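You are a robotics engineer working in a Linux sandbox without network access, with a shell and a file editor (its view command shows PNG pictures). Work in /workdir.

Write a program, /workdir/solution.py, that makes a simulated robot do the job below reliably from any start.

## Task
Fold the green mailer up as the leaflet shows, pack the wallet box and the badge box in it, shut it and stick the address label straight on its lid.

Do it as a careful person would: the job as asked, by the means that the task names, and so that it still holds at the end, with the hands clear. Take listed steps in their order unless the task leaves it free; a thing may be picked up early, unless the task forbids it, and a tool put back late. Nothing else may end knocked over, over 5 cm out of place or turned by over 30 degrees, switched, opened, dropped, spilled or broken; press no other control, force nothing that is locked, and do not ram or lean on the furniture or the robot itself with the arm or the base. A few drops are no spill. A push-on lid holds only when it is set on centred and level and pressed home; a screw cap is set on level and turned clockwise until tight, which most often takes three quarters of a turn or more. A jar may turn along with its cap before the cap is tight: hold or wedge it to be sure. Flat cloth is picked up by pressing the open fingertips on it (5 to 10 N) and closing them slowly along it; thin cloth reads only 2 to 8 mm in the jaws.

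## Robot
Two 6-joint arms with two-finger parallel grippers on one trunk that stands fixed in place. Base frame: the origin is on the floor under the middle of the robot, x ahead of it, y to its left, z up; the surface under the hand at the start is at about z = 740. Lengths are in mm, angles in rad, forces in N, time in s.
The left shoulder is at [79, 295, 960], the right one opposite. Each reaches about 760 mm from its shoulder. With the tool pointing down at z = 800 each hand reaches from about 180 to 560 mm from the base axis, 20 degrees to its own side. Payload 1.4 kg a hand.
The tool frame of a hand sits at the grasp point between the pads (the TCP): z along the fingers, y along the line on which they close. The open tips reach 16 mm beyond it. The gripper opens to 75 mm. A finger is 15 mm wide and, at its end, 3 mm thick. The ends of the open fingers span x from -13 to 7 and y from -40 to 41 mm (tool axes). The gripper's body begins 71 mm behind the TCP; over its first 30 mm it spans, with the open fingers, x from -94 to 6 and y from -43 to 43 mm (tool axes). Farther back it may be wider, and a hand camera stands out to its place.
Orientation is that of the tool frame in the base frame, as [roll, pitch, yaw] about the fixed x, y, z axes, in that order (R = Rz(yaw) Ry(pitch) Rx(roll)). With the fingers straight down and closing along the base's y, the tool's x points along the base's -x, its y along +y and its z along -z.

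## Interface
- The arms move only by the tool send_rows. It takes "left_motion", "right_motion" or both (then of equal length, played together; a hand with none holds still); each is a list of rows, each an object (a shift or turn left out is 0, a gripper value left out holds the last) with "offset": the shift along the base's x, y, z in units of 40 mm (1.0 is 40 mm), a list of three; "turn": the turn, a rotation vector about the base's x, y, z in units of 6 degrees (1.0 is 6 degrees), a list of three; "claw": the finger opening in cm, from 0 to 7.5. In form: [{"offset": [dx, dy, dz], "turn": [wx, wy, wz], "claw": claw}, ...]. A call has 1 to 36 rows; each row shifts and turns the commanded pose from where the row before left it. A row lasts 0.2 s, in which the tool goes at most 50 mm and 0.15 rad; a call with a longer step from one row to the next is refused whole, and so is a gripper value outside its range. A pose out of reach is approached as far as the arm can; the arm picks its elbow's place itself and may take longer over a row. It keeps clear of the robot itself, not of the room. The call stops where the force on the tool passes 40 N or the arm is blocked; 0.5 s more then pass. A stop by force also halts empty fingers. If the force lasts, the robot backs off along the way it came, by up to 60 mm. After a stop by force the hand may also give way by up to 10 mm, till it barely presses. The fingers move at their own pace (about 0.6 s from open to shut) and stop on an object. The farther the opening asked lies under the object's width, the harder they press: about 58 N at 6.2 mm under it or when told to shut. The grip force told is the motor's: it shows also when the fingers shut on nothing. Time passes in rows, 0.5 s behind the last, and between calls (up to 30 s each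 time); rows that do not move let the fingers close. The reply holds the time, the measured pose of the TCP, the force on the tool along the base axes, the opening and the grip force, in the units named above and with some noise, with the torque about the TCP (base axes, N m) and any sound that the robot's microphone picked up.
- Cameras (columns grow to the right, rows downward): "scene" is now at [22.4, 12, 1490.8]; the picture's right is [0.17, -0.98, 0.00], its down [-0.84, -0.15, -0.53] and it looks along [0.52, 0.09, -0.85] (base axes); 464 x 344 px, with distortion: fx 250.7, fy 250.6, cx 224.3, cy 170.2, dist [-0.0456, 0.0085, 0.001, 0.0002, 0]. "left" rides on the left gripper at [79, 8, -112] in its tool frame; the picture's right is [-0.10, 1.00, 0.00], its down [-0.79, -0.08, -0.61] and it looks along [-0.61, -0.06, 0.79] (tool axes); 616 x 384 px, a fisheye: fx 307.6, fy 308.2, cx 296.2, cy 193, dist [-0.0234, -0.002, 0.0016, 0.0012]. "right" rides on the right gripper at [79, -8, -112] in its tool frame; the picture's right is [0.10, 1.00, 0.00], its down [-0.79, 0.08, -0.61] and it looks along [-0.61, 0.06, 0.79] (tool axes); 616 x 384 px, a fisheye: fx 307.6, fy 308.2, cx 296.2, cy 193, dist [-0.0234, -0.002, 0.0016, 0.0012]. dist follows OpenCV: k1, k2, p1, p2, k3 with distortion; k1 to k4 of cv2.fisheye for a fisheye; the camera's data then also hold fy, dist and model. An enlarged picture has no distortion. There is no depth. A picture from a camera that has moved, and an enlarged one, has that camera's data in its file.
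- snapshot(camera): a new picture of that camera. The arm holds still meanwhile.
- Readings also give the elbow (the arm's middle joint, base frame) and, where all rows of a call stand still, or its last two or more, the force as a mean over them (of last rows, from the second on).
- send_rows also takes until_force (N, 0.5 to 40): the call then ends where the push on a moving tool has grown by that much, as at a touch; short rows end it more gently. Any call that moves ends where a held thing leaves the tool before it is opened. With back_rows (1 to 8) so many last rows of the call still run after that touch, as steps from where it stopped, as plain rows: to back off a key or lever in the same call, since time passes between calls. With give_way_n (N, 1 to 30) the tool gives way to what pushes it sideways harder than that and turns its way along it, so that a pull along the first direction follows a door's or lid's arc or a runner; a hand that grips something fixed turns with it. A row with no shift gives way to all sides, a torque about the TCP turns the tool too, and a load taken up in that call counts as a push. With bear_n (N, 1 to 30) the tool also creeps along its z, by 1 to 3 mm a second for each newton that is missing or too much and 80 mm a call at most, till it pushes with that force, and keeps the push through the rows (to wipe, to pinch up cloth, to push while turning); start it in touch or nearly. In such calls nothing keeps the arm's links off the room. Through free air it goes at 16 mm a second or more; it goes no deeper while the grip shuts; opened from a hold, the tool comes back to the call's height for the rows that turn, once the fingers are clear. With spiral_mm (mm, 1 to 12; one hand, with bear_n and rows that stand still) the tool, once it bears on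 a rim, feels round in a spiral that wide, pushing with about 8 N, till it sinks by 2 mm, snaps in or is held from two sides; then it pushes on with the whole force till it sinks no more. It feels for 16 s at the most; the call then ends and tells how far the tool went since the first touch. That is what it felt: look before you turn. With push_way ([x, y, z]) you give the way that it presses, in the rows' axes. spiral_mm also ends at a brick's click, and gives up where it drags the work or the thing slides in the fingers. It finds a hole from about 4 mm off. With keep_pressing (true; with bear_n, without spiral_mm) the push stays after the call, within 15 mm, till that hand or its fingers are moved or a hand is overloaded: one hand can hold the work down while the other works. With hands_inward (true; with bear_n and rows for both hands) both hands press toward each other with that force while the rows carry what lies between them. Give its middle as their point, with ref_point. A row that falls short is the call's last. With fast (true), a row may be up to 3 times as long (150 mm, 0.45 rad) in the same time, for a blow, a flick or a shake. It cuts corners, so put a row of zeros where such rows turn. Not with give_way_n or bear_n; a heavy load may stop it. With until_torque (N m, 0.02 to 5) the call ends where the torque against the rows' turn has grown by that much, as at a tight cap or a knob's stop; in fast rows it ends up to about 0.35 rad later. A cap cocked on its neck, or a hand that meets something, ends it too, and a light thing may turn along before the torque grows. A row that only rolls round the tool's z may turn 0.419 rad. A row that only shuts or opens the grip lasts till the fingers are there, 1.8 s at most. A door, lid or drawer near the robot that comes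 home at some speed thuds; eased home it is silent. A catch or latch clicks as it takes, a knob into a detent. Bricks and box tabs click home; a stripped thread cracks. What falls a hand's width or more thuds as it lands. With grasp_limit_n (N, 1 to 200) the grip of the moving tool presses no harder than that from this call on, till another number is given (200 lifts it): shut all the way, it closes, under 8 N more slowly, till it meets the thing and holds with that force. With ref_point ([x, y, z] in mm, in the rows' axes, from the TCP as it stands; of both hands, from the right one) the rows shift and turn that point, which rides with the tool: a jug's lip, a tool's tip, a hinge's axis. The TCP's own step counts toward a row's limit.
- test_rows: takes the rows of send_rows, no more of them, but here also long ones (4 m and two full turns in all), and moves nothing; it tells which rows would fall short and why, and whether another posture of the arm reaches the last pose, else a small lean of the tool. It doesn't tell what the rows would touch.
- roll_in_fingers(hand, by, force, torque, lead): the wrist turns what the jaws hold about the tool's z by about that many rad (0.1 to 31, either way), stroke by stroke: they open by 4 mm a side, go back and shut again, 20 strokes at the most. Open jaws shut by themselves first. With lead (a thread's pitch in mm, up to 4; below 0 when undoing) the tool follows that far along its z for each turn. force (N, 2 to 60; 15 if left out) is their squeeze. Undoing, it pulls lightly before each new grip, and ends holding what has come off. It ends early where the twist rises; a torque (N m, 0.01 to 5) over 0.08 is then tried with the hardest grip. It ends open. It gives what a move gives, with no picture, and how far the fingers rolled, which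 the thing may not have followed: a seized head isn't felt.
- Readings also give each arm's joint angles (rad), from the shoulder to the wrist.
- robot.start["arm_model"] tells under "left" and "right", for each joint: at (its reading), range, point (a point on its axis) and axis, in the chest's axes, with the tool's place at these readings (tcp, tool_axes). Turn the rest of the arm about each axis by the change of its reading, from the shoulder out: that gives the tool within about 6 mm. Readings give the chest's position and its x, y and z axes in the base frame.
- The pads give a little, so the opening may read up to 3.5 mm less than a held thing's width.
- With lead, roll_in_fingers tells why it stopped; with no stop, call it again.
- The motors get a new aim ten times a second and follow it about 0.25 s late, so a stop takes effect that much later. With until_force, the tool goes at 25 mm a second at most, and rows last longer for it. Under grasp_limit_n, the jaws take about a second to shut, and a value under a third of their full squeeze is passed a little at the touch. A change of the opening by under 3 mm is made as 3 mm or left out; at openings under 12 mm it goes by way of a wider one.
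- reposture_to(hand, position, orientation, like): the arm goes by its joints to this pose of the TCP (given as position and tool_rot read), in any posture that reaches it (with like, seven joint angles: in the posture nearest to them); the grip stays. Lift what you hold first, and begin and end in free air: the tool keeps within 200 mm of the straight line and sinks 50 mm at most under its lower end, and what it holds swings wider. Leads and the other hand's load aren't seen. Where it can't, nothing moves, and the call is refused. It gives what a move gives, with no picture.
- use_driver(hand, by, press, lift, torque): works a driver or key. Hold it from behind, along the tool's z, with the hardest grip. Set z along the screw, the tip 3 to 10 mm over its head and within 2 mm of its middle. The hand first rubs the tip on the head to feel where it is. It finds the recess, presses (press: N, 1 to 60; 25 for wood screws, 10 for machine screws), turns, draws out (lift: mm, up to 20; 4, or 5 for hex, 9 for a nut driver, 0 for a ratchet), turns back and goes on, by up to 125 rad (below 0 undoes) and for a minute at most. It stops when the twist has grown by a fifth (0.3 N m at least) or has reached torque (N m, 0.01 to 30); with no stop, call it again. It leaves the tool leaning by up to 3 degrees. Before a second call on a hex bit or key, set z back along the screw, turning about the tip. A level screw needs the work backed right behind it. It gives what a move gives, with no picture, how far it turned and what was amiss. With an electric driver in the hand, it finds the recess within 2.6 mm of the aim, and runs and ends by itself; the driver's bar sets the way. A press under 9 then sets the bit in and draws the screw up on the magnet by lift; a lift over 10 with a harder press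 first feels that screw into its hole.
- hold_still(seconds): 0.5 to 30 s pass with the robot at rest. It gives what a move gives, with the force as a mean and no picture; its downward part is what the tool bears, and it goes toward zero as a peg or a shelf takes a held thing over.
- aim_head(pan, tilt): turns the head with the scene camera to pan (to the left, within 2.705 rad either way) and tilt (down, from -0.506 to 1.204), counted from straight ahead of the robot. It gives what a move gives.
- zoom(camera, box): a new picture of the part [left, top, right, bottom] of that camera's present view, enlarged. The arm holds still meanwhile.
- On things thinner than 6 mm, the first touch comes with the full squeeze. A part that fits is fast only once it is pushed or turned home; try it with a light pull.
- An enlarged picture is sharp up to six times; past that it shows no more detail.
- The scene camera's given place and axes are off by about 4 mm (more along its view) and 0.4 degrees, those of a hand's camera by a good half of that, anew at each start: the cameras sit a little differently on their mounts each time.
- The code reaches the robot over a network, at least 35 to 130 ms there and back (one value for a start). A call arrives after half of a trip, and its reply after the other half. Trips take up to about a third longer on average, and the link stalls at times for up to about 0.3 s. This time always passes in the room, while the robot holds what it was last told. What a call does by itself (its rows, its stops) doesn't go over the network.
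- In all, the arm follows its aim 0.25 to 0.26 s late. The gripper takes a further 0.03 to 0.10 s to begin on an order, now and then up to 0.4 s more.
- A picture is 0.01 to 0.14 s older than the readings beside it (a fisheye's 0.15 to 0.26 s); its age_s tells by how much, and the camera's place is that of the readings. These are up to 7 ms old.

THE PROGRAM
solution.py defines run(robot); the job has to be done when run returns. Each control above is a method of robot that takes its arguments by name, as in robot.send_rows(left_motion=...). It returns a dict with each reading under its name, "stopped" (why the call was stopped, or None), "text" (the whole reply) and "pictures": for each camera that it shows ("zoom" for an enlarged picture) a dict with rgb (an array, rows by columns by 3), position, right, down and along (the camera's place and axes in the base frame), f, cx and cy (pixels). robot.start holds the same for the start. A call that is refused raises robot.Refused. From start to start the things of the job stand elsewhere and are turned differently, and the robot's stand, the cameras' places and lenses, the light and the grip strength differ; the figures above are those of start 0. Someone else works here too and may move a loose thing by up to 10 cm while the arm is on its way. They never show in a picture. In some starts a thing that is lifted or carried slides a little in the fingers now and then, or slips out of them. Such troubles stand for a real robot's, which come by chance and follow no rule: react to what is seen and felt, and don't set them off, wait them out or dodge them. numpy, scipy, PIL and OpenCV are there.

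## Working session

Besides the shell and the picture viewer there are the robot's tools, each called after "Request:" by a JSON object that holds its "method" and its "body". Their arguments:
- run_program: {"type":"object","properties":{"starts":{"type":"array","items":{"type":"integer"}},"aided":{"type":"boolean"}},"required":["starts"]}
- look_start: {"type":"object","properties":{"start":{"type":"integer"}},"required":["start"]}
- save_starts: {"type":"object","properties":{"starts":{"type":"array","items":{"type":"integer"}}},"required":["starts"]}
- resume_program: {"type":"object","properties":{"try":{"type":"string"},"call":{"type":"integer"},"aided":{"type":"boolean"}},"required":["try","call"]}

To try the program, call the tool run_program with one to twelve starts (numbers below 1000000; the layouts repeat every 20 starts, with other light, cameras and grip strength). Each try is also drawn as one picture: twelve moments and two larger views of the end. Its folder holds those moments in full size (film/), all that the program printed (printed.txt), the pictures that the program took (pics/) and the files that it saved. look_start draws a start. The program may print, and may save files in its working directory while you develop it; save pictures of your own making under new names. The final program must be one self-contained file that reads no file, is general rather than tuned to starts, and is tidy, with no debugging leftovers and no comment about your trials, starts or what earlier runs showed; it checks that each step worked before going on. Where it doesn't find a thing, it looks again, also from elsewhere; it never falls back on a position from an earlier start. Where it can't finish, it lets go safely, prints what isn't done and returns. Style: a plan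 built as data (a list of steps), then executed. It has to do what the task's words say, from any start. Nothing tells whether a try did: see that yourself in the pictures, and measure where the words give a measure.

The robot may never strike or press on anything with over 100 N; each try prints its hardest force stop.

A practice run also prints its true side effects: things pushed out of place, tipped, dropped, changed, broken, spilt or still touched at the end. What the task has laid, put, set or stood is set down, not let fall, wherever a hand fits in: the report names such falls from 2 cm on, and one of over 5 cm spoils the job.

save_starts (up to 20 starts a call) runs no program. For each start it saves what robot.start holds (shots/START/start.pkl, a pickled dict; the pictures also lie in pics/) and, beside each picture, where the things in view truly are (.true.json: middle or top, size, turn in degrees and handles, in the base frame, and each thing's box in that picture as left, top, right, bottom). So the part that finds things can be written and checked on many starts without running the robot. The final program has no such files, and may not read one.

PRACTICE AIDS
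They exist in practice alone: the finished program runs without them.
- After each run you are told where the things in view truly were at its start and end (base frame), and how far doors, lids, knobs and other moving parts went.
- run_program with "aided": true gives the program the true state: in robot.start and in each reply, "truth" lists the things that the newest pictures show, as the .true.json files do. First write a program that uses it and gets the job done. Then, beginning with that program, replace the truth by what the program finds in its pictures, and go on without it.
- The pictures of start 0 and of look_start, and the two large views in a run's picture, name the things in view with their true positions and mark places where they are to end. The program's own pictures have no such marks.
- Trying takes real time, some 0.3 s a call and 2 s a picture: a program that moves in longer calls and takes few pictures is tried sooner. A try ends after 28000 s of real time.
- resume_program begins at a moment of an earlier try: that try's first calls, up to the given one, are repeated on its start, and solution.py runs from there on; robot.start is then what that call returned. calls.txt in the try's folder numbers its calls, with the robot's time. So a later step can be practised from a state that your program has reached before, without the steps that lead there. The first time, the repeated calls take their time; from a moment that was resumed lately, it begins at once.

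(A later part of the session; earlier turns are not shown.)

```bash
cd /workdir; cat dev/c_model.py dev/d_hands.py
```

```text
# ---------------------------------------------------------------- the mailer in space

def mailer_panels():
    """Each panel's parent, outline on the flat blank, and a point on and the way across its crease."""
    def box(x0, x1, y0, y1):
        return [(x0, y0), (x1, y0), (x1, y1), (x0, y1)]

    panels = {
        "base": (None, box(-83.1, 83.1, -51.5, 51.5), (0, 0), (0, 1)),
        "front wall": ("base", box(-80, 80, -110.3, -51.5), (0, -51.5), (0, -1)),
        "back wall": ("base", box(-80, 80, 51.5, 111), (0, 51.5), (0, 1)),
        "lid": ("back wall", box(-72, 72, 111, 210.5), (0, 111), (0, 1)),
        "flap": ("lid", [(-67.5, 210.5), (67.5, 210.5), (67.5, 248), (61, 258), (50, 262), (-50, 262), (-61, 258),
                         (-67.5, 248)], (0, 210.5), (0, 1))}
    ear = [(79.8, 54.5), (127.3, 55.5), (127.3, 92.7), (102.5, 107), (79.8, 108.4)]
    right_half = {
        "front ear": ("front wall", [(x, -y) for x, y in ear[::-1]], (79.8, -80)),
        "back ear": ("back wall", ear, (79.8, 80)),
        "outer wall": ("base", box(83.1, 142.3, -52.7, 52.7), (83.1, 0)),
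        "wall top": ("outer wall", box(142.3, 149.1, -50, 50), (142.3, 0)),
        "inner wall": ("wall top", [(149.1, -48.5), (206, -45.7), (206, 45.7), (149.1, 48.5)], (149.1, 0)),
        "wing": ("lid", [(71.5, 113), (86, 116), (100, 126), (121.7, 155), (121.7, 185.3), (71.5, 203)], (71.5, 160))}
    for side, way in (("left", -1), ("right", 1)):
        for name, (parent, outline, (x, y)) in right_half.items():
            panels[f"{side} {name}"] = (parent if parent in panels else f"{side} {parent}",
                                        [(way * a, b) for a, b in outline[::way]], (way * x, y), (way, 0))
    return {name: (parent, np.array(outline, float), np.array([*at, CARD / 2]), np.array([*out, 0.0]))
            for name, (parent, outline, at, out) in panels.items()}


PANELS = mailer_panels()
WAY = {"left": -1, "right": 1}


class Solid:
    """A convex outline with a thickness: from low to high along the z of its frame."""

    def __init__(self, name, frame, outline, low, high):
        self.name, self.frame, self.outline, self.low, self.high = name, frame, np.array(outline, float), low, high
        edges = np.roll(self.outline, -1, 0) - self.outline
        normals = np.c_[unit(edges[:, ::-1] * (1, -1)), np.zeros(len(edges))]
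        planes = np.vstack([normals, UP]) @ frame[:3, :3].T
        offsets = np.r_[(normals[:, :2] * self.outline).sum(1), (low + high) / 2] + planes @ frame[:3, 3]
        self.planes, self.offsets = planes.astype(np.float32), offsets.astype(np.float32)[:, None]

    def corners(self):
        return carry(self.frame, [(x, y, z) for z in (self.low, self.high) for x, y in self.outline])

    def distance(self, points):
        """How far points lie outside it (roughly, near its corners)."""
        d = self.planes @ np.reshape(points, (-1, 3)).T - self.offsets
        aside, over = d[:-1].max(0), np.abs(d[-1]) - (self.high - self.low) / 2
        outside = np.sqrt(np.maximum(aside, 0) ** 2 + np.maximum(over, 0) ** 2)
        return (outside + np.minimum(np.maximum(aside, over), 0)).reshape(np.shape(points)[:-1])


def block(name, frame, size, low=0.0):
    x, y = size[0] / 2, size[1] / 2
    return Solid(name, frame, [(-x, -y), (x, -y), (x, y), (-x, y)], low, size[2])


class Mailer:
    """Where the mailer lies and how far (degrees) each crease is folded."""

    def __init__(self, place, angles=None):
        self.place, self.angles = place, {name: 0.0 for name in PANELS} | (angles or {})
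        self.frames = {None: place}
        for name, (parent, _, at, out) in PANELS.items():
            self.frames[name] = self.frames[parent] @ about(at, np.cross(out, UP), self.angles[name])

    def folded(self, angles):
        return Mailer(self.place, self.angles | angles)

    def moved(self, place):
        return Mailer(place, self.angles)

    def at(self, panel, x, y, z=CARD / 2):
        """Where a point of the flat blank is now."""
        return carry(self.frames[panel], (x, y, z))

    def way(self, direction, panel="base"):
        return np.asarray(direction, float) @ self.frames[panel][:3, :3].T

    def solids(self):
        return [Solid(name, self.frames[name], outline, 0, CARD) for name, (_, outline, _, _) in PANELS.items()]


# ---------------------------------------------------------------- keeping clear

def hand_balls():
    """Balls (x, y, z, radius) in the tool frame that fill one shut finger, and those that fill the rest of a hand."""
    finger = []
    for z in (15, 8, 0, -9, -20, -32, -45):
        radius = np.interp(z, (-45, -5, 16), (11, 3, 1.25))
        low, high = np.interp(z, (-45, -20, 16), (-70, -38, -4)) + 1.4 * radius, 7 - radius
        finger += [(x, radius, z, radius) for x in np.linspace(low, high, int((high - low) / 14) + 2)]
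    body = [(x, y, -72, 17) for x in (-9, -44, -78) for y in (-28, 0, 28)]
    body += [(-44, 0, -105, 31), (-44, 0, -135, 31), (-44, 0, -166, 36), (8, 0, -122, 10), (32, 0, -122, 10),
             (56, 0, -122, 10), (84, 0, -121, 22)]
    return np.array(finger), np.array(body, float)


FINGER, BODY = hand_balls()
FINGERS = 2 * len(FINGER)
ARM_RADII = np.array([35, 40, 36, 36, 38, 48, 42, 42])
RADII = np.r_[FINGER[:, 3], FINGER[:, 3], BODY[:, 3], ARM_RADII]
# The gap wanted around each ball: small near the fingertips, which are meant to touch things.
WANTED = np.r_[np.tile(0.2 * np.linalg.norm(FINGER[:, :3] - TIP, axis=1), 2).clip(0, 10),
               [12] * len(BODY), [15] * len(ARM_RADII)]
# Toward the other arm the robot wants more room around each wrist motor.
SHY = RADII + 22 * (np.arange(len(RADII)) == FINGERS + len(BODY))
TOP = block("table", pose(), (4000, 4000, TABLE))
ROBOT = [block("robot", pose((0, 0, 0)), (312, 860, 905))] + \
        [block("robot", pose((60, y, 0)), (90, 90, 1000), low=880) for y in (-300, 300)]
COARSE = np.r_[0:FINGERS:3, FINGERS:len(RADII)]
AMPLE = 1.5


def balls(arm, tools, width):
    """The middles of the balls that fill an arm, for tool poses and an opening."""
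    own = np.vstack([(FINGER[:, :3] + (0, width / 2, 0)) * (1, way, 1) for way in (1, -1)] + [BODY[:, :3]])
    root, elbow, knuckle, _, motor = np.moveaxis(arm.forward(arm.solve(tools)[0])[1], -2, 0)
    links = [motor] + [knuckle + (elbow - knuckle) * t for t in np.linspace(0, 1, 5)]
    links += [elbow + (root - elbow) * t for t in (0.3, 0.6)]
    return np.concatenate([carry(tools, own), np.stack(links, -2)], -2)


def filling(arm, tools, width=0.0):
    """Balls (x, y, z, radius) that fill an arm in all of some poses."""
    points = balls(arm, tools, width)[..., COARSE, :].reshape(-1, 3)
    return np.c_[points, np.resize(SHY[COARSE], len(points))]


def ease(arm, tools, width, solids, touched=(), tips=False, other=None):
    """How easily an arm takes tool poses: 1 where joints and gaps have the room wanted, below 0 where they lack it.

    The fingers may meet the solids named in touched, and with tips their ends may meet anything.
    other is the other arm's filling."""
    shape, tools = tools.shape[:-2], tools.reshape(-1, 4, 4)
    score = np.minimum(arm.solve(tools)[1] / 0.2, AMPLE)
    left = np.flatnonzero(score > -0.5)
    points = np.swapaxes(balls(arm, tools[left], width), 0, 1).astype(np.float32)
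    wanted = WANTED if tips else np.maximum(WANTED, 10)
    for solid in [TOP, *ROBOT, *solids]:
        counted = wanted > 1.5
        counted[:FINGERS] &= solid.name not in touched
        counted[-2:] &= solid.name != "robot"
        gaps = solid.distance(points[counted]) - RADII[counted, None]
        found = (gaps / (20 if solid.name == "robot" else wanted[counted, None])).min(0)
        score[left] = np.minimum(score[left], found)
        if tips and (found < -0.5).any():
            left, points = left[found > -0.5], points[:, found > -0.5]
    if other is not None and len(left):
        mine = points[COARSE]
        near = other[cdist(other[:, :3], mine[:, ::20].reshape(-1, 3)).min(1) < 150]
        if len(near):
            apart = (cdist(near[:, :3], mine.reshape(-1, 3)) - near[:, 3:]).min(0).reshape(mine.shape[:2])
            score[left] = np.minimum(score[left], ((apart - SHY[COARSE, None]).min(0) - 8) / 16)
    return score.reshape(shape)


def strongest(arm, tool):
    """The hardest downward push at a pose: the arm is aimed beyond it, neither too far nor into the robot."""
    q = arm.solve(tool)[0]
    _, points, axes = arm.chain(q)
    levers = np.cross(axes, carry(tool, TIP) - points)
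    wind = -levers[:, 2] / arm.STIFFNESS
    forces = np.linspace(0, min(112 / np.linalg.norm(wind @ levers), 0.38 / np.linalg.norm(wind @ axes)), 12)
    aims = arm.forward(q + forces[:, None] * wind)[0]
    return forces[(ROBOT[0].distance(balls(arm, aims, 0)) - RADII)[:, :-2].min(1) > 8].max(initial=2)


def all_rotations(steepest=80):
    """Tool rotations, evenly spread, that lean from straight down by at most so many degrees."""
    rots = []
    for lean in range(0, steepest + 1, 10):
        for heading in np.linspace(0, 360, max(1, round(30 * np.sin(np.radians(lean)))), endpoint=False):
            rots += list(turn(UP, heading) @ turn((0, 1, 0), lean) @ turn(UP, np.arange(0, 360, 20) - heading)
                         @ pointing())
    return np.array(rots)


def thread(scores, rots, step=25):
    """The best chain of rotations, one for each row of scores, with no turn over step degrees between two rows."""
    usable = np.flatnonzero(scores.max(0) > min(0, scores.max(1).min() - 0.1))
    scores, flat_rots = scores[:, usable], rots[usable].reshape(-1, 9).astype(np.float32)
    turns = np.degrees(np.arccos(np.clip((flat_rots @ flat_rots.T - 1) / 2, -1, 1)))
    turns = np.where(turns > step, 1e4, turns * 0.004)
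    costs, trail = np.exp(-3 * scores.clip(-2)), []
    total = costs[0]
    for cost in costs[1:]:
        options = total[:, None] + turns
        trail.append(options.argmin(0))
        total = options.min(0) + cost
    chain = [total.argmin()]
    for back in trail[::-1]:
        chain.insert(0, back[chain[0]])
    return usable[chain], scores[np.arange(len(chain)), chain].min()


# ---------------------------------------------------------------- the hands at work

ROTATIONS = all_rotations()
OTHER = {"left": "right", "right": "left"}
ENOUGH = 0.05


class Stage(NamedTuple):
    """A moment of a push: where the fingertips are, the way they push, and the mailer's shape then."""
    tip: np.ndarray
    way: np.ndarray
    mailer: Mailer
    touched: tuple = ()
    fit: object = None


class Hands:
    """Finds poses and ways for the hands that keep clear of what is on the table."""

    def __init__(self, rig, mailer):
        self.rig, self.arms, self.mailer, self.things = rig, rig.arms, mailer, {}

    def solids(self, mailer=None):
        return (mailer or self.mailer).solids() + list(self.things.values())

    def look(self, unsure=()):
        """See where the mailer lies and how it is folded; the creases named may be far from where they are thought."""
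        expected = self.mailer
        shapes = [expected] + [expected.folded({name: angle}) for name in unsure for angle in (0, 45, 90)]
        corners = np.vstack([solid.corners() for shape in shapes for solid in shape.solids()])
        shifts = [(0, 0, 0)]
        for margin in (8, 35):
            close = self.rig.zoom("scene", self.rig.scene, corners, margin)
            guesses = [expected.moved(nudged(expected.place, np.array([x, y, 0, 0, 0, yaw]))) for x, y, yaw in shifts]
            self.mailer, misfit = Fit(close, expected, unsure).best(guesses)
            if misfit < 0.03:
                return close
            shifts = [(x, y, yaw) for x in (-60, 0, 60) for y in (-60, 0, 60) for yaw in (-0.3, 0, 0.3)]
        raise Trouble("the mailer can't be made out")

    def filled(self, side):
        arm = self.arms[side]
        return filling(arm, arm.aim, arm.width)

    def home(self, side):
        return hand((290, 410 * self.arms[side].sign, 960))

    def travel(self, side, goal, claw=0.0):
        """Through free air to a pose, by way of poses above the start and the goal if need be."""
        arm = self.arms[side]
        stops = [arm.aim, goal, self.home(side)]
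        for end in (arm.aim, goal):
            stops += [raised(end, h) for h in (40, 90, 160)] + [end @ pose((0, 0, -d)) for d in (40, 90)]
            stops += [pose(d) @ end for d in ((0, 80 * arm.sign, 30), (-60, 0, 50), (0, 130 * arm.sign, 120))]
        stops += [hand((x, y * arm.sign, z), (lean, -lean * arm.sign, -1), (-1, arm.sign, 0))
                  for x, y, z, lean in ((300, 220, 920, 0.2), (330, 120, 1000, 0.6), (430, 280, 920, 0.5))]
        q, room = arm.solve(np.array(stops))
        q = q[(room > 0.08) | (np.arange(len(q)) < 2)]
        solids, other = self.solids(), self.filled(OTHER[side])

        def toll(first, second, count):
            tools = arm.forward(np.linspace(q[first], q[second], count, axis=1))[0]
            scores = np.minimum(*[ease(arm, tools, width, solids, other=other) for width in (claw, arm.width)]).clip(-2)
            lengths = np.linalg.norm(np.diff(carry(tools, TIP), axis=1), axis=-1).sum(1)
            lengths += 60 * np.abs(q[first] - q[second]).max(1)
            narrows = (scores[:, [0, -1]].min(1) - scores.min(1)) * (scores.min(1) < 1.3)
            return 40 + lengths * (1 + 30 * np.exp(-4 * scores).mean(1)) + 1500 * narrows

        costs, checked = np.zeros((len(q), len(q))), set()
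        costs[np.triu_indices(len(q), 1)] = toll(*np.triu_indices(len(q), 1), 7)
        while True:
            before, route = dijkstra(costs, directed=False, indices=1, return_predecessors=True)[1], [0]
            while route[-1] != 1:
                route.append(before[route[-1]])
            fresh = {tuple(sorted(leg)) for leg in zip(route, route[1:])} - checked
            if not fresh:
                break
            checked |= fresh
            first, second = np.array(list(fresh)).T
            costs[first, second] = toll(first, second, 50)
        marks = []
        for a, b in zip(q[route], q[route[1:]]):
            count = int(np.abs(b - a).max() / 0.085) + 2
            marks += [Mark(tool) for tool in arm.forward(np.linspace(a, b, count)[1:])[0]]
            marks.append(marks[-1])
        marks[len(marks) // 3] = marks[len(marks) // 3]._replace(claw=claw)
        arm.load = np.zeros(6)
        self.rig.move({side: marks}, step=45)
        arm.learn_friction()

    def draw_back(self, *sides):
        for side in sides or SIDES:
            if np.linalg.norm(gap(self.arms[side].aim, self.home(side))[:3]) > 30:
                self.travel(side, self.home(side))

    def clear(self):
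        """Let go of the mailer and take both hands out of the way."""
        for side in sorted(SIDES, key=lambda side: np.linalg.norm(self.arms[side].wanted)) * 3:
            arm = self.arms[side]
            try:
                if arm.tip()[2] < TABLE + 150 and (arm.adrift or np.linalg.norm(arm.wanted) > 0.5):
                    claw = arm.width + 15 if 1.5 < arm.width < 60 and (arm.adrift or not arm.claw) else None
                    self.rig.move({side: [Mark(arm.tool(), claw, rows=3), arm.tool() @ pose((0, 0, -45))]}, step=12)
                self.draw_back(side)
            except Trouble:
                continue
        for side in SIDES:
            if self.arms[side].adrift:
                self.rig.anchor(side)

    def rate(self, side, paths, widths, shapes=None, touched=(), other=None):
        """The least ease along each of several paths (paths by moments)."""
        q, room = self.arms[side].solve(paths)
        scores = np.minimum(np.minimum(room.min(1) / 0.2, (1.2 - np.abs(np.diff(q, axis=1)).max((1, 2))) / 0.3), AMPLE)
        for i, width in enumerate(np.broadcast_to(widths, paths.shape[1])):
            left = scores > -0.3
            scores[left] = np.minimum(scores[left], ease(
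                self.arms[side], paths[left, i], width, self.solids(shapes and shapes[i]), touched, True, other))
        return scores

    def lay_out(self, side, stages, other=None):
        """Poses in which the shut fingertips go through the stages, and the least ease among them."""
        tools, scores = [], []
        for stage in stages:
            reach = np.abs(stage.way @ ROTATIONS[:, :, :2]) @ (5.5, 2.5)
            tools.append(holding(ROTATIONS, TIP, stage.tip - reach[:, None] * stage.way))
            fits = np.minimum(stage.fit(ROTATIONS), AMPLE) if stage.fit else np.full(len(ROTATIONS), AMPLE)
            fits[fits > -0.5] = np.minimum(fits[fits > -0.5], ease(
                self.arms[side], tools[-1][fits > -0.5], 0, self.solids(stage.mailer), stage.touched, True, other))
            scores.append(fits)
        chain, least = thread(np.array(scores), ROTATIONS)
        return np.array(tools)[np.arange(len(chain)), chain], least

    def find_hold(self, side, spots, shapes, other, width=0):
        """The best pose in which to press on one of some spots of the blank, and its ease.

        With a width, the two fingertips press side by side, so that the blank can't turn about them."""
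        rots = ROTATIONS[ROTATIONS[:, 2, 2] < -0.45]
        if width:
            rots = np.concatenate([self.mailer.place[:3, :3] @ turn(UP, yaw) @ turn((0, 1, 0), np.arange(-50, 51, 10))
                                   @ pointing() for yaw in (0, -20, 20, 180, 160, 200)])
        tools = np.concatenate([hand_on(rots, self.mailer.at("base", x, y, CARD)) for x, y in spots])
        arm = self.arms[side]
        scores = np.minimum(ease(arm, raised(tools, 25), width, self.solids(), tips=True, other=other),
                            ease(arm, tools, width, [], tips=True, other=other))
        for shape in shapes:
            left = scores > -0.3
            scores[left] = np.minimum(scores[left], ease(arm, tools[left], width, self.solids(shape), ("base",), True))
        best = (np.minimum(scores, 1.3) - 0.4 * tools[:, 2, 2] - 0.04 * np.repeat(np.arange(len(spots)), len(rots))).argmax()
        return Mark(tools[best], width), scores[best]

    def press(self, side, hold, force=24.0):
        """Set the fingertips down and bear on them."""
        tool = hold.tool
        force = min(force, strongest(self.arms[side], tool))
        self.travel(side, raised(tool, 25), hold.claw)
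        self.rig.move({side: [raised(tool, 6), Mark(tool, force=-2 * UP, rows=2),
                              Mark(tool, force=-force * UP, rows=5)]}, step=8)

    def let_go(self, side, height=25):
        arm = self.arms[side]
        self.rig.move({side: [Mark(arm.tool(), rows=2), raised(arm.tool(), height)]}, step=12)


def hand_on(rots, place):
    """Poses in which the shut fingertips rest on a level surface at a place."""
    return holding(rots, TIP, place + (np.abs(rots[..., 2, :2]) @ (5.5, 2.5))[..., None] * UP)
```

```bash
cd /workdir; cat dev/e_fold.py
```

```text
# ---------------------------------------------------------------- folding

def need(score, what):
    if score < ENOUGH:
        raise Trouble(f"there is no room to {what}")


def reach_of(panel):
    """How far a panel reaches from its crease."""
    _, outline, at, out = PANELS[panel]
    return ((outline - at[:2]) @ out[:2]).max()


class Straddle:
    """The jaws set across a crease. Places are given outward from the crease and above the table."""

    def __init__(self, mailer, panel, station, lean, face):
        _, _, at, out = PANELS[panel]
        along = np.cross(out, UP)
        self.rot = mailer.place[:3, :3] @ turn(out, lean) @ pointing(face=face * along)
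        self.foot, self.out = carry(mailer.place, at * (1, 1, 0) + station * np.abs(along)), mailer.way(out)
        self.inner, self.reach = -np.sign(self.rot[:, 1] @ self.out), reach_of(panel)

    def tool(self, outward, height, roll, width):
        """The pose with the inner fingertip at a place and the hand rolled inward by so many degrees."""
        rot = turn(np.cross(self.out, UP), roll) @ self.rot
        place = self.foot + outward * self.out + (height + 5.5 * abs(rot[2, 0])) * UP
        return holding(rot, TIP + (0, self.inner * width / 2, 0), place)


def straddles(hands, side, panel, stations, path, shapes=None, touched=(*PANELS, "table"), other=None):
    """The ways to set the jaws across a crease, each with its ease, the best first."""
    ways = [Straddle(hands.mailer, panel, station, lean, face)
            for station in stations for lean in range(-50, 51, 10) for face in (1, -1)]
    tools, widths = np.array([[mark.tool for mark in path(way)] for way in ways]), [m.claw for m in path(ways[0])]
    scores = hands.rate(side, tools, widths, shapes, touched, other)
    merit = np.minimum(scores, 1.1) + [-0.6 * way.rot[2, 2] for way in ways]
    return [(merit[i], scores[i], side, ways[i]) for i in np.argsort(-merit)]


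def best_straddle(hands, sides, panel, stations, path):
    def merit(option):
        merit, _, side, way = option
        return merit + 2 * min(strongest(hands.arms[side], path(way)[1].tool) / 22, 1)

    _, score, side, way = max((option for side in sides for option in straddles(hands, side, panel, stations, path)[:12]), key=merit)
    need(score, f"get under the {panel}")
    hands.draw_back(OTHER[side])
    return side, way


BEHIND = 9


def crease_path(way, roll=30):
    return [Mark(way.tool(-BEHIND, CARD + up, r, 70), 70) for up, r in ((30, 0), (0, -3), (0, roll / 2), (0, roll), (30, roll))]


def crease(hands, side, way, roll=30):
    """Press behind the crease with one fingertip, feel for the panel's edge with the other and roll it up."""
    rig, arm = hands.rig, hands.arms[side]
    bear = -min(20, strongest(arm, way.tool(-BEHIND, CARD, 0, 75))) * UP - 3 * way.out

    def set_at(tilt, width, claw=None, rows=1, force=bear):
        return Mark(way.tool(-BEHIND, CARD, tilt, width), claw, force, rows)

    above = way.tool(-BEHIND, CARD + 8, 1, 75)
    hands.travel(side, raised(above, 20), claw=75)
    rig.move({side: [above]}, step=8)
    rig.settle(side, 2.5, 2)
    rig.move({side: [set_at(1, 75, rows=2, force=-3 * UP), set_at(1, 75, rows=4)]}, step=8)
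    catches = 0
    for tilt in np.arange(0, -8, -1.5):
        width = min(arm.width + 5, 75) if catches else 75
        rig.move({side: [set_at(tilt + 1.5, width, width, 2), set_at(tilt, width, rows=2),
                         set_at(tilt, way.reach + 8, way.reach - 6, 8)]}, grasp_limit_n=6)
        catches = catches + 1 if arm.width > way.reach - 3 else 0
        if catches == 2:
            break
    else:
        raise Trouble("the fingertip doesn't find the edge of the card")
    width = arm.width
    if width > way.reach + 7:
        width = way.reach + 5
        rig.move({side: [set_at(tilt, width, width, 6, -3 * UP), set_at(tilt, width, rows=4)]}, grasp_limit_n=7)
    rig.move({side: [set_at(tilt + 2, width, 0, 3), set_at(8, width, rows=6)]
              + [set_at(r, width) for r in np.linspace(14, roll, 4)]}, step=8, grasp_limit_n=6)
    rig.wait(7)
    rig.move({side: [Mark(arm.aim, 75, -12 * UP), set_at(roll, 75, rows=2, force=0 * UP)]
              + [way.tool(-BEHIND, CARD + 7, r, 75) for r in np.linspace(roll, 0, 4)]}, step=15)


def lift_edge(hands, panel, stations, roll=30):
    """Bend a flat panel up far enough for a finger to get under it."""
    side, way = best_straddle(hands, SIDES, panel, stations, lambda way: crease_path(way, roll))
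    crease(hands, side, way, roll)
    hands.rig.move({side: [way.tool(-BEHIND, 45, 0, 75)]})
    hands.mailer = hands.mailer.folded({panel: 0.5 * roll})


def push(hands, side, stages, spots, what, seconds=9, back=1, width=0):
    """One hand holds the base down while the other pushes through the stages, waits, and goes part of the way back."""
    holder, shapes = OTHER[side], [stage.mailer for stage in stages]
    tools, score = hands.lay_out(side, stages)
    hold, room = hands.find_hold(holder, spots, shapes, filling(hands.arms[side], tools), width)
    if room < 0.8:
        hold, room = hands.find_hold(holder, spots, shapes, np.array([[*stage.tip, 25] for stage in stages]), width)
        tools, score = hands.lay_out(side, stages, filling(hands.arms[holder], hold.tool, width))
    need(min(score, room), what)
    hold_down(hands, holder, hold)
    hands.travel(side, tools[0])
    hands.rig.move({side: [Mark(tool, force=1.5 * stage.way) for tool, stage in zip(tools[1:-back], stages[1:])]}, step=9)
    hands.rig.wait(seconds)
    hands.rig.move({side: list(tools[-back:])}, step=15)
    hands.mailer = stages[-1].mailer


def on_panel(mailer, angles, panel, x, y, off=0.0, **more):
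    """The stage in which the fingertips push on a panel's outer face, or stand off from it."""
    shape = mailer.folded(angles)
    return Stage(shape.at(panel, x, y, -off), shape.way(UP, panel), shape, **more)


def hold_down(hands, side, hold):
    """Press the mailer down with a hand, unless it does so there already."""
    arm = hands.arms[side]
    pressing = np.linalg.norm(arm.wanted) > 5
    if not pressing or np.linalg.norm(gap(arm.aim, hold.tool)) > 0.01:
        if pressing:
            hands.let_go(side)
        if ease(arm, raised(hold.tool, 25)[None], hold.claw, [], other=hands.filled(OTHER[side]))[0] < 1:
            hands.draw_back(OTHER[side])
        hands.press(side, hold)


# For each wall: the tab by which it is swung, where that is pinched, the slants to try, and the push per 100 degrees.
SWINGS = {"back wall": ("wing", (96, 168), np.arange(-15, 46, 7.5), 2.4),
          "front wall": ("front ear", (98, -84), -np.arange(15, 61, 7.5), 2.4)}


def plan_swing(hands, side, wall, end):
    """The best way in which a hand goes to a tab, swings the wall over to an angle and back, and leaves."""
    m, way = hands.mailer, WAY[side]
    tab, (x, y), slants, _ = SWINGS[wall]
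    tab, start, fingers = f"{side} {tab}", max(m.angles[wall], 5), turn(UP, way * slants) @ (-way, 0, 0)
    grasps = np.concatenate([hand((way * x, y, CARD / 2), fingers, face * np.cross(fingers, UP)) for face in (1, -1)])
    shapes = [m.folded({wall: a, "lid": 0, tab: 0}) for a in np.r_[np.linspace(start, end, 8), 0.8 * end, 0.6 * end]]
    bends = [(first, middle, last) for first in ((20, 30, 40) if start < 30 else m.angles[tab] + np.array([0, 10, 20]))
             for middle in (0, -10) + (10,) * (wall == "back wall") for last in (-10, -20, -30)]
    swings = np.concatenate([
        np.stack([shape.folded({tab: np.interp(shape.angles[wall], (start, 88, 142), bend)}).frames[tab] @ grasps
                  for shape in shapes], 1) for bend in bends])
    rots, spot = swings[:, :1, :3, :3], m.at(tab, way * x, y)
    lowest = spot[2] - np.abs(rots[..., 2, :2]) @ (5.5, 20.5)
    astride = holding(rots, TIP, spot + np.maximum(TABLE + 3 - lowest, 0)[..., None] * UP)
    outside = pose(-38 * unit(rots[..., 2] * (1, 1, 0))) @ astride
    paths = np.concatenate([raised(outside, 25), outside, astride, swings, swings[:, -1:] @ pose((0, 0, -55))], 1)
    scores = np.minimum(hands.rate(side, paths[:, :2], 36), hands.rate(
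        side, paths[:, 1:], [36, 36] + [0] * 10 + [30], [m, m, *shapes, shapes[-1]], (tab, PANELS[tab][0])))
    best = (np.minimum(scores, 1.1) - np.linspace(0, 0.05, len(scores))).argmax()
    return scores[best], paths[best], shapes


def swing_wall(hands, side, wall):
    """Pinch a tab and swing its wall over as far as the arm can, so that it springs back to nearly upright."""
    for end in (142, 125, 105, 80):
        score, path, shapes = plan_swing(hands, side, wall, end)
        if score > 0.45:
            break
    hold, room = hands.find_hold(OTHER[side], on_side_wall(-WAY[side]), shapes, filling(hands.arms[side], path), 66)
    need(min(score, room), f"swing the {wall} to {end}")
    hold_down(hands, OTHER[side], hold)
    hands.travel(side, path[0], claw=36)
    lifts = [Mark(tool, force=(0.5 + SWINGS[wall][3] * shape.angles[wall] / 100) * shape.way(UP, wall))
             for tool, shape in zip(path[4:-3], shapes[1:])]
    hands.rig.move({side: [path[1], path[2], Mark(path[3], 0, rows=5), *lifts]}, step=9, grasp_limit_n=45)
    hands.rig.wait(10)
    hands.rig.move({side: [*path[-3:-1], Mark(path[-2], 30, rows=3), path[-1]]}, step=12)
    hands.mailer = shapes[-1]


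def on_side_wall(way):
    return [(way * x, y) for x, y in ((165, 0), (175, 0), (187, 0))]


def fold_ear(hands, side, end):
    m, ear, way, sign = hands.mailer, f"{side} {end} ear", WAY[side], -1 if end == "front" else 1
    start = m.angles[ear]
    steps = [(start, 18), (start, 2)] + [(a, 0) for a in (30, 60, 85, 105, 125) if a > start + 10] + [(105, 4), (75, 18)]
    reached = np.maximum.accumulate([a for a, _ in steps])
    stages = [on_panel(m, {ear: a}, ear, way * 116, sign * np.interp(far, (30, 85, 125), (66, 70, 64)), off)
              for (a, off), far in zip(steps, reached)]
    spots = [(-way * x, y) for x in (25, 45, 5) for y in (0, -20, 20)]
    push(hands, side, stages, spots, f"fold the {ear}", back=2)


def bear_on_ears(hands, side):
    """Lay the open fingers on both ears of a side and draw them down and together, which stands the walls upright."""
    m, way, ears = hands.mailer, WAY[side], [f"{side} front ear", f"{side} back ear"]
    upright = {"front wall": 92, "back wall": 92} | {ear: max(m.angles[ear], 84) for ear in ears}
    shapes = [m.folded({name: m.angles[name] + (angle - m.angles[name]) * t for name, angle in upright.items()})
              for t in (0, 0, 0.5, 1)]
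    ends = np.array([[shape.at(ear, way * 115, y) for ear, y in zip(ears, (-99.8, 99.8))] for shape in shapes])
    widths = np.minimum(np.linalg.norm(ends[:, 1] - ends[:, 0], axis=1) - 4, 75)
    places = ends.mean(1) + np.outer((22, 0, 0, 0), UP)
    leans = [(45, 1, (-12, 0, 7.5)), (35, 1, (-7, 0, 13))] + [(lean, face, TIP) for lean in (0, 15) for face in (1, -1)]
    paths = np.array([holding(m.place[:3, :3] @ turn((0, 1, 0), way * lean) @ pointing(face=(-way * face, 0, 0)),
                              edge, places) for lean, face, edge in leans])
    scores = hands.rate(side, paths, widths, shapes, ears, hands.filled(OTHER[side]))
    best = (np.minimum(scores, 0.8) - np.linspace(0, 0.2, len(leans))).argmax()
    need(scores[best], "stand the walls up")
    hands.travel(side, paths[best, 0], widths[0])
    hands.rig.move({side: [Mark(tool, width, -force * UP, 4, True)
                           for tool, width, force in zip(paths[best, 1:], widths[1:], (8, 11, 13))]}, step=6, grasp_limit_n=30)
    hands.mailer = shapes[-1]


# The way of the jaws that close a side. Each mark holds the inner fingertip's place (outward from the outer wall's
# crease and above the table), the hand's tilt, the opening, and the push downward and inward.
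WALL_UNDER = [(140, 16, 50, 0, 0, 0), (127, 7, 50, 0, 0, 0), (108, 7, 50, 0, 0, 0), (104, 20, 50, 0, 0, 0),
              (97, 39, 50, 0, 0, 0), (77, 66, 48, 20, 0, 0), (43, 87, 46, 52, 0, 0)]
WALL_BEHIND = [(35, 125, 44, 75, 0, 0), (25, 102, 44, 75, 0, 0)]
WALL_OVER = [(0, 93, 44, 72, 0, 0), (-35, 82, 37, 64, 1, 0), (-42, 70, 29, 58, 3, 0)]
WALL_ROLL = [(-14, 70, 38, 20, 3, 2), (-12.5, 64, 35, 17, 8, 3), (-12.5, 59, 32, 16.5, 10, 4)]
# The tab has to ride up over the floor before it drops into its slot.
WALL_DOWN = [(-22, 52, 22, 25, 3, 2), (-33, 38, 10, 35, 2, 1), (-33, 22, 0, 35, 4, 0), (-31, 13, 0, 33, 3, 0),
             (-22, 15, 0, 24, 0, 0), (-14, 19, 0, 16, -1, 0), (-8.5, 22, 0, 0, -1, 0)]
WALL_HOME = [(-8.5, 16, 0, 0, 4, 0), (-8.5, 13, 0, 0, 7, 0), (-18, 13, 0, 28, 2, 0), (-18, 13, 0, 28, 0, 0),
             (-18, 90, 0, 28, 0, 0)]


def wall_marks(way, path):
    return [Mark(way.tool(x, z, -tilt, width or 10), width, -down * UP - inward * way.out, 1 + 2 * bool(down), bool(width))
            for x, z, tilt, width, down, inward in path]


def side_walls(side):
    return [f"{side} {name}" for name in ("outer wall", "wall top", "inner wall")]


def tuck_ears(hands, side):
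    """Push both ears of a side far in with the open fingers, or they would jam the rising wall."""
    m, way, ears = hands.mailer, WAY[side], [f"{side} front ear", f"{side} back ear"]
    start = min(m.angles[ear] for ear in ears)
    moments = [(start, start - 25, 30), (start, start - 15, 0), (90, 90, 0), (115, 115, 0), (140, 140, 0), (90, 80, 0), (85, 70, 30)]
    shapes = [m.folded(dict.fromkeys(ears, angle)) for angle, _, _ in moments]
    ends = np.array([[m.folded({ear: angle}).at(ear, way * 114, y, -4) + height * UP for ear, y in zip(ears, (-72, 72))]
                     for _, angle, height in moments])
    widths = np.linalg.norm(ends[:, 1] - ends[:, 0], axis=1).clip(30, 55) - 2
    paths = np.array([holding(m.place[:3, :3] @ turn((1, 0, 0), slant) @ turn((0, 1, 0), way * lean)
                              @ pointing(face=(way * face, 0, 0)), TIP, ends.mean(1))
                      for slant in (0, 6) for lean, face in ((46, 1), (40, 1), (35, -1), (45, -1), (25, -1))])
    scores = hands.rate(side, paths, widths, shapes, ears, hands.filled(OTHER[side]))
    best = (np.minimum(scores, 0.8) - np.linspace(0, 0.1, len(paths))).argmax()
    need(scores[best], f"push the {side} ears in")
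    marks = [Mark(tool, width, m.way((-way * push, 0, 0)), gradual=True)
             for tool, width, push in zip(paths[best], widths, (0, 0, 1, 2, 3, 0, 0))]
    hands.travel(side, marks[0].tool, widths[0])
    hands.rig.move({side: marks[1:5]}, step=8, grasp_limit_n=25)
    hands.rig.wait(9)
    hands.rig.move({side: marks[5:]}, step=8)
    hands.mailer = shapes[-1]


def bear_on_side(hands, side, force, other=None):
    """Bear on the top of a closed side wall, with the sloping edge of the fingers if there is room."""
    m, way = hands.mailer, WAY[side]
    leans = [(45, 1, (-12, 0, 7.5)), (35, 1, (-7, 0, 13))] + [(lean, face, TIP) for lean in (15, 0) for face in (1, -1)]
    tools = np.array([holding(m.place[:3, :3] @ turn(UP, yaw) @ turn((0, 1, 0), way * lean)
                              @ pointing(face=(-way * face, 0, 0)), edge, m.at("base", way * 78, 0, 62))
                      for lean, face, edge in leans for yaw in (0, -25, 25)])
    touched = (*side_walls(side), f"{side} front ear", f"{side} back ear")
    scores = hands.rate(side, np.stack([raised(tools, 25), tools], 1), 0, touched=touched, other=other)
    best = (np.minimum(scores, 0.8) - np.linspace(0, 0.2, len(scores))).argmax()
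    need(scores[best], f"bear on the {side} side")
    hands.draw_back(OTHER[side])
    hands.press(side, Mark(tools[best], 0), force)


def close_side(hands, side):
    """Raise a side wall, roll it over the ears and squeeze it till its tab catches in the floor."""
    m, rig, holder, walls = hands.mailer, hands.rig, OTHER[side], side_walls(side)
    start = WALL_UNDER if m.angles[walls[0]] < 15 else WALL_BEHIND
    shut, whole = m.folded(dict.fromkeys(walls, 90)), start + WALL_OVER + WALL_ROLL + WALL_DOWN + WALL_HOME
    touched = (*walls, f"{side} front ear", f"{side} back ear", "table", "base")
    spots = [(-WAY[side] * x, y) for x in (25, 10, 40, 55) for y in (0, -20, 20)]
    shapes, options = [m] * len(start) + [shut] * (len(whole) - len(start)), []
    second = m.angles[f"{holder} outer wall"] > 80
    for _, score, _, way in straddles(hands, side, walls[0], (0, -10, 10), lambda way: wall_marks(way, whole), shapes, touched)[:6]:
        filled = np.vstack([filling(hands.arms[side], *mark[:2]) for mark in wall_marks(way, whole[len(start) - 1:])])
        hold, room = (None, 1) if second else hands.find_hold(holder, spots, [m], filled)
        options.append((min(score, room, 0.9), -len(options), way, hold, filled))
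        if options[-1][0] >= 0.9:
            break
    score, _, way, hold, filled = max(options, key=lambda option: option[:2])
    need(score, f"close the {side} side")
    first, *rest = wall_marks(way, start + WALL_OVER)
    hands.draw_back(side)
    if second:
        bear_on_side(hands, holder, 17, filled)
        if start is WALL_UNDER:
            tuck_ears(hands, side)
    else:
        hands.press(holder, hold)
    hands.travel(side, first.tool, first.claw)
    rig.move({side: rest}, step=8, slips=3, grasp_limit_n=25)
    if not second:
        hands.mailer = m.folded(dict(zip(walls, (90, 40, 45))))
        hands.let_go(holder)
        bear_on_ears(hands, holder)
    rig.move({side: wall_marks(way, WALL_ROLL)}, step=5, slips=3)
    hands.mailer = hands.mailer.folded(dict.fromkeys(walls, 90))
    rig.wait(4)
    rig.move({side: wall_marks(way, WALL_DOWN)}, step=5, slips=3, grasp_limit_n=45)
    rig.wait(5)
    rig.move({side: wall_marks(way, WALL_HOME)}, step=10, slips=3)


def press_side(hands, side):
    """Press a closed side down, which clicks its tab home and draws the front and back walls upright."""
    bear_on_side(hands, side, 13)
    drawn = side_walls(side) + ["front wall", "back wall", f"{side} front ear", f"{side} back ear"]
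    hands.mailer = hands.mailer.folded(dict.fromkeys(drawn, 89))


def drag(hands, goal):
    """Slide the mailer toward a pose with a fingertip of each hand on it."""
    start, rig = hands.mailer, hands.rig
    d = gap(start.place, goal)
    shapes = [start.moved(nudged(start.place, d * t)) for t in np.linspace(0, 1, 4)]
    rots, paths = ROTATIONS[ROTATIONS[:, 2, 2] < -0.7], {}
    for side in SIDES:
        options = np.concatenate([np.stack([hand_on(rots, shape.at("base", WAY[side] * x, y, CARD))
                                            for shape in shapes], 1) for x in (115, 60) for y in (-25, 25)])
        other = filling(hands.arms["left"], paths["left"]) if paths else None
        scores = hands.rate(side, options, 0, shapes, other=other)
        best = (np.minimum(scores, 1) - options[:, 0, 2, 2] - np.linspace(0, 0.2, len(scores))).argmax()
        need(scores[best], "slide the mailer")
        paths[side] = options[best]
    for side in SIDES:
        hands.press(side, Mark(paths[side][0], 0), 8)
    pulls = {side: 3.5 * unit(path[-1, :3, 3] - path[0, :3, 3] + 1e-6) - 8 * UP for side, path in paths.items()}
    rig.move({side: [Mark(tool, force=pulls[side], rows=2) for tool in path] for side, path in paths.items()}, step=8)
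    hands.mailer = shapes[-1]
    for side in SIDES:
        hands.let_go(side)
```

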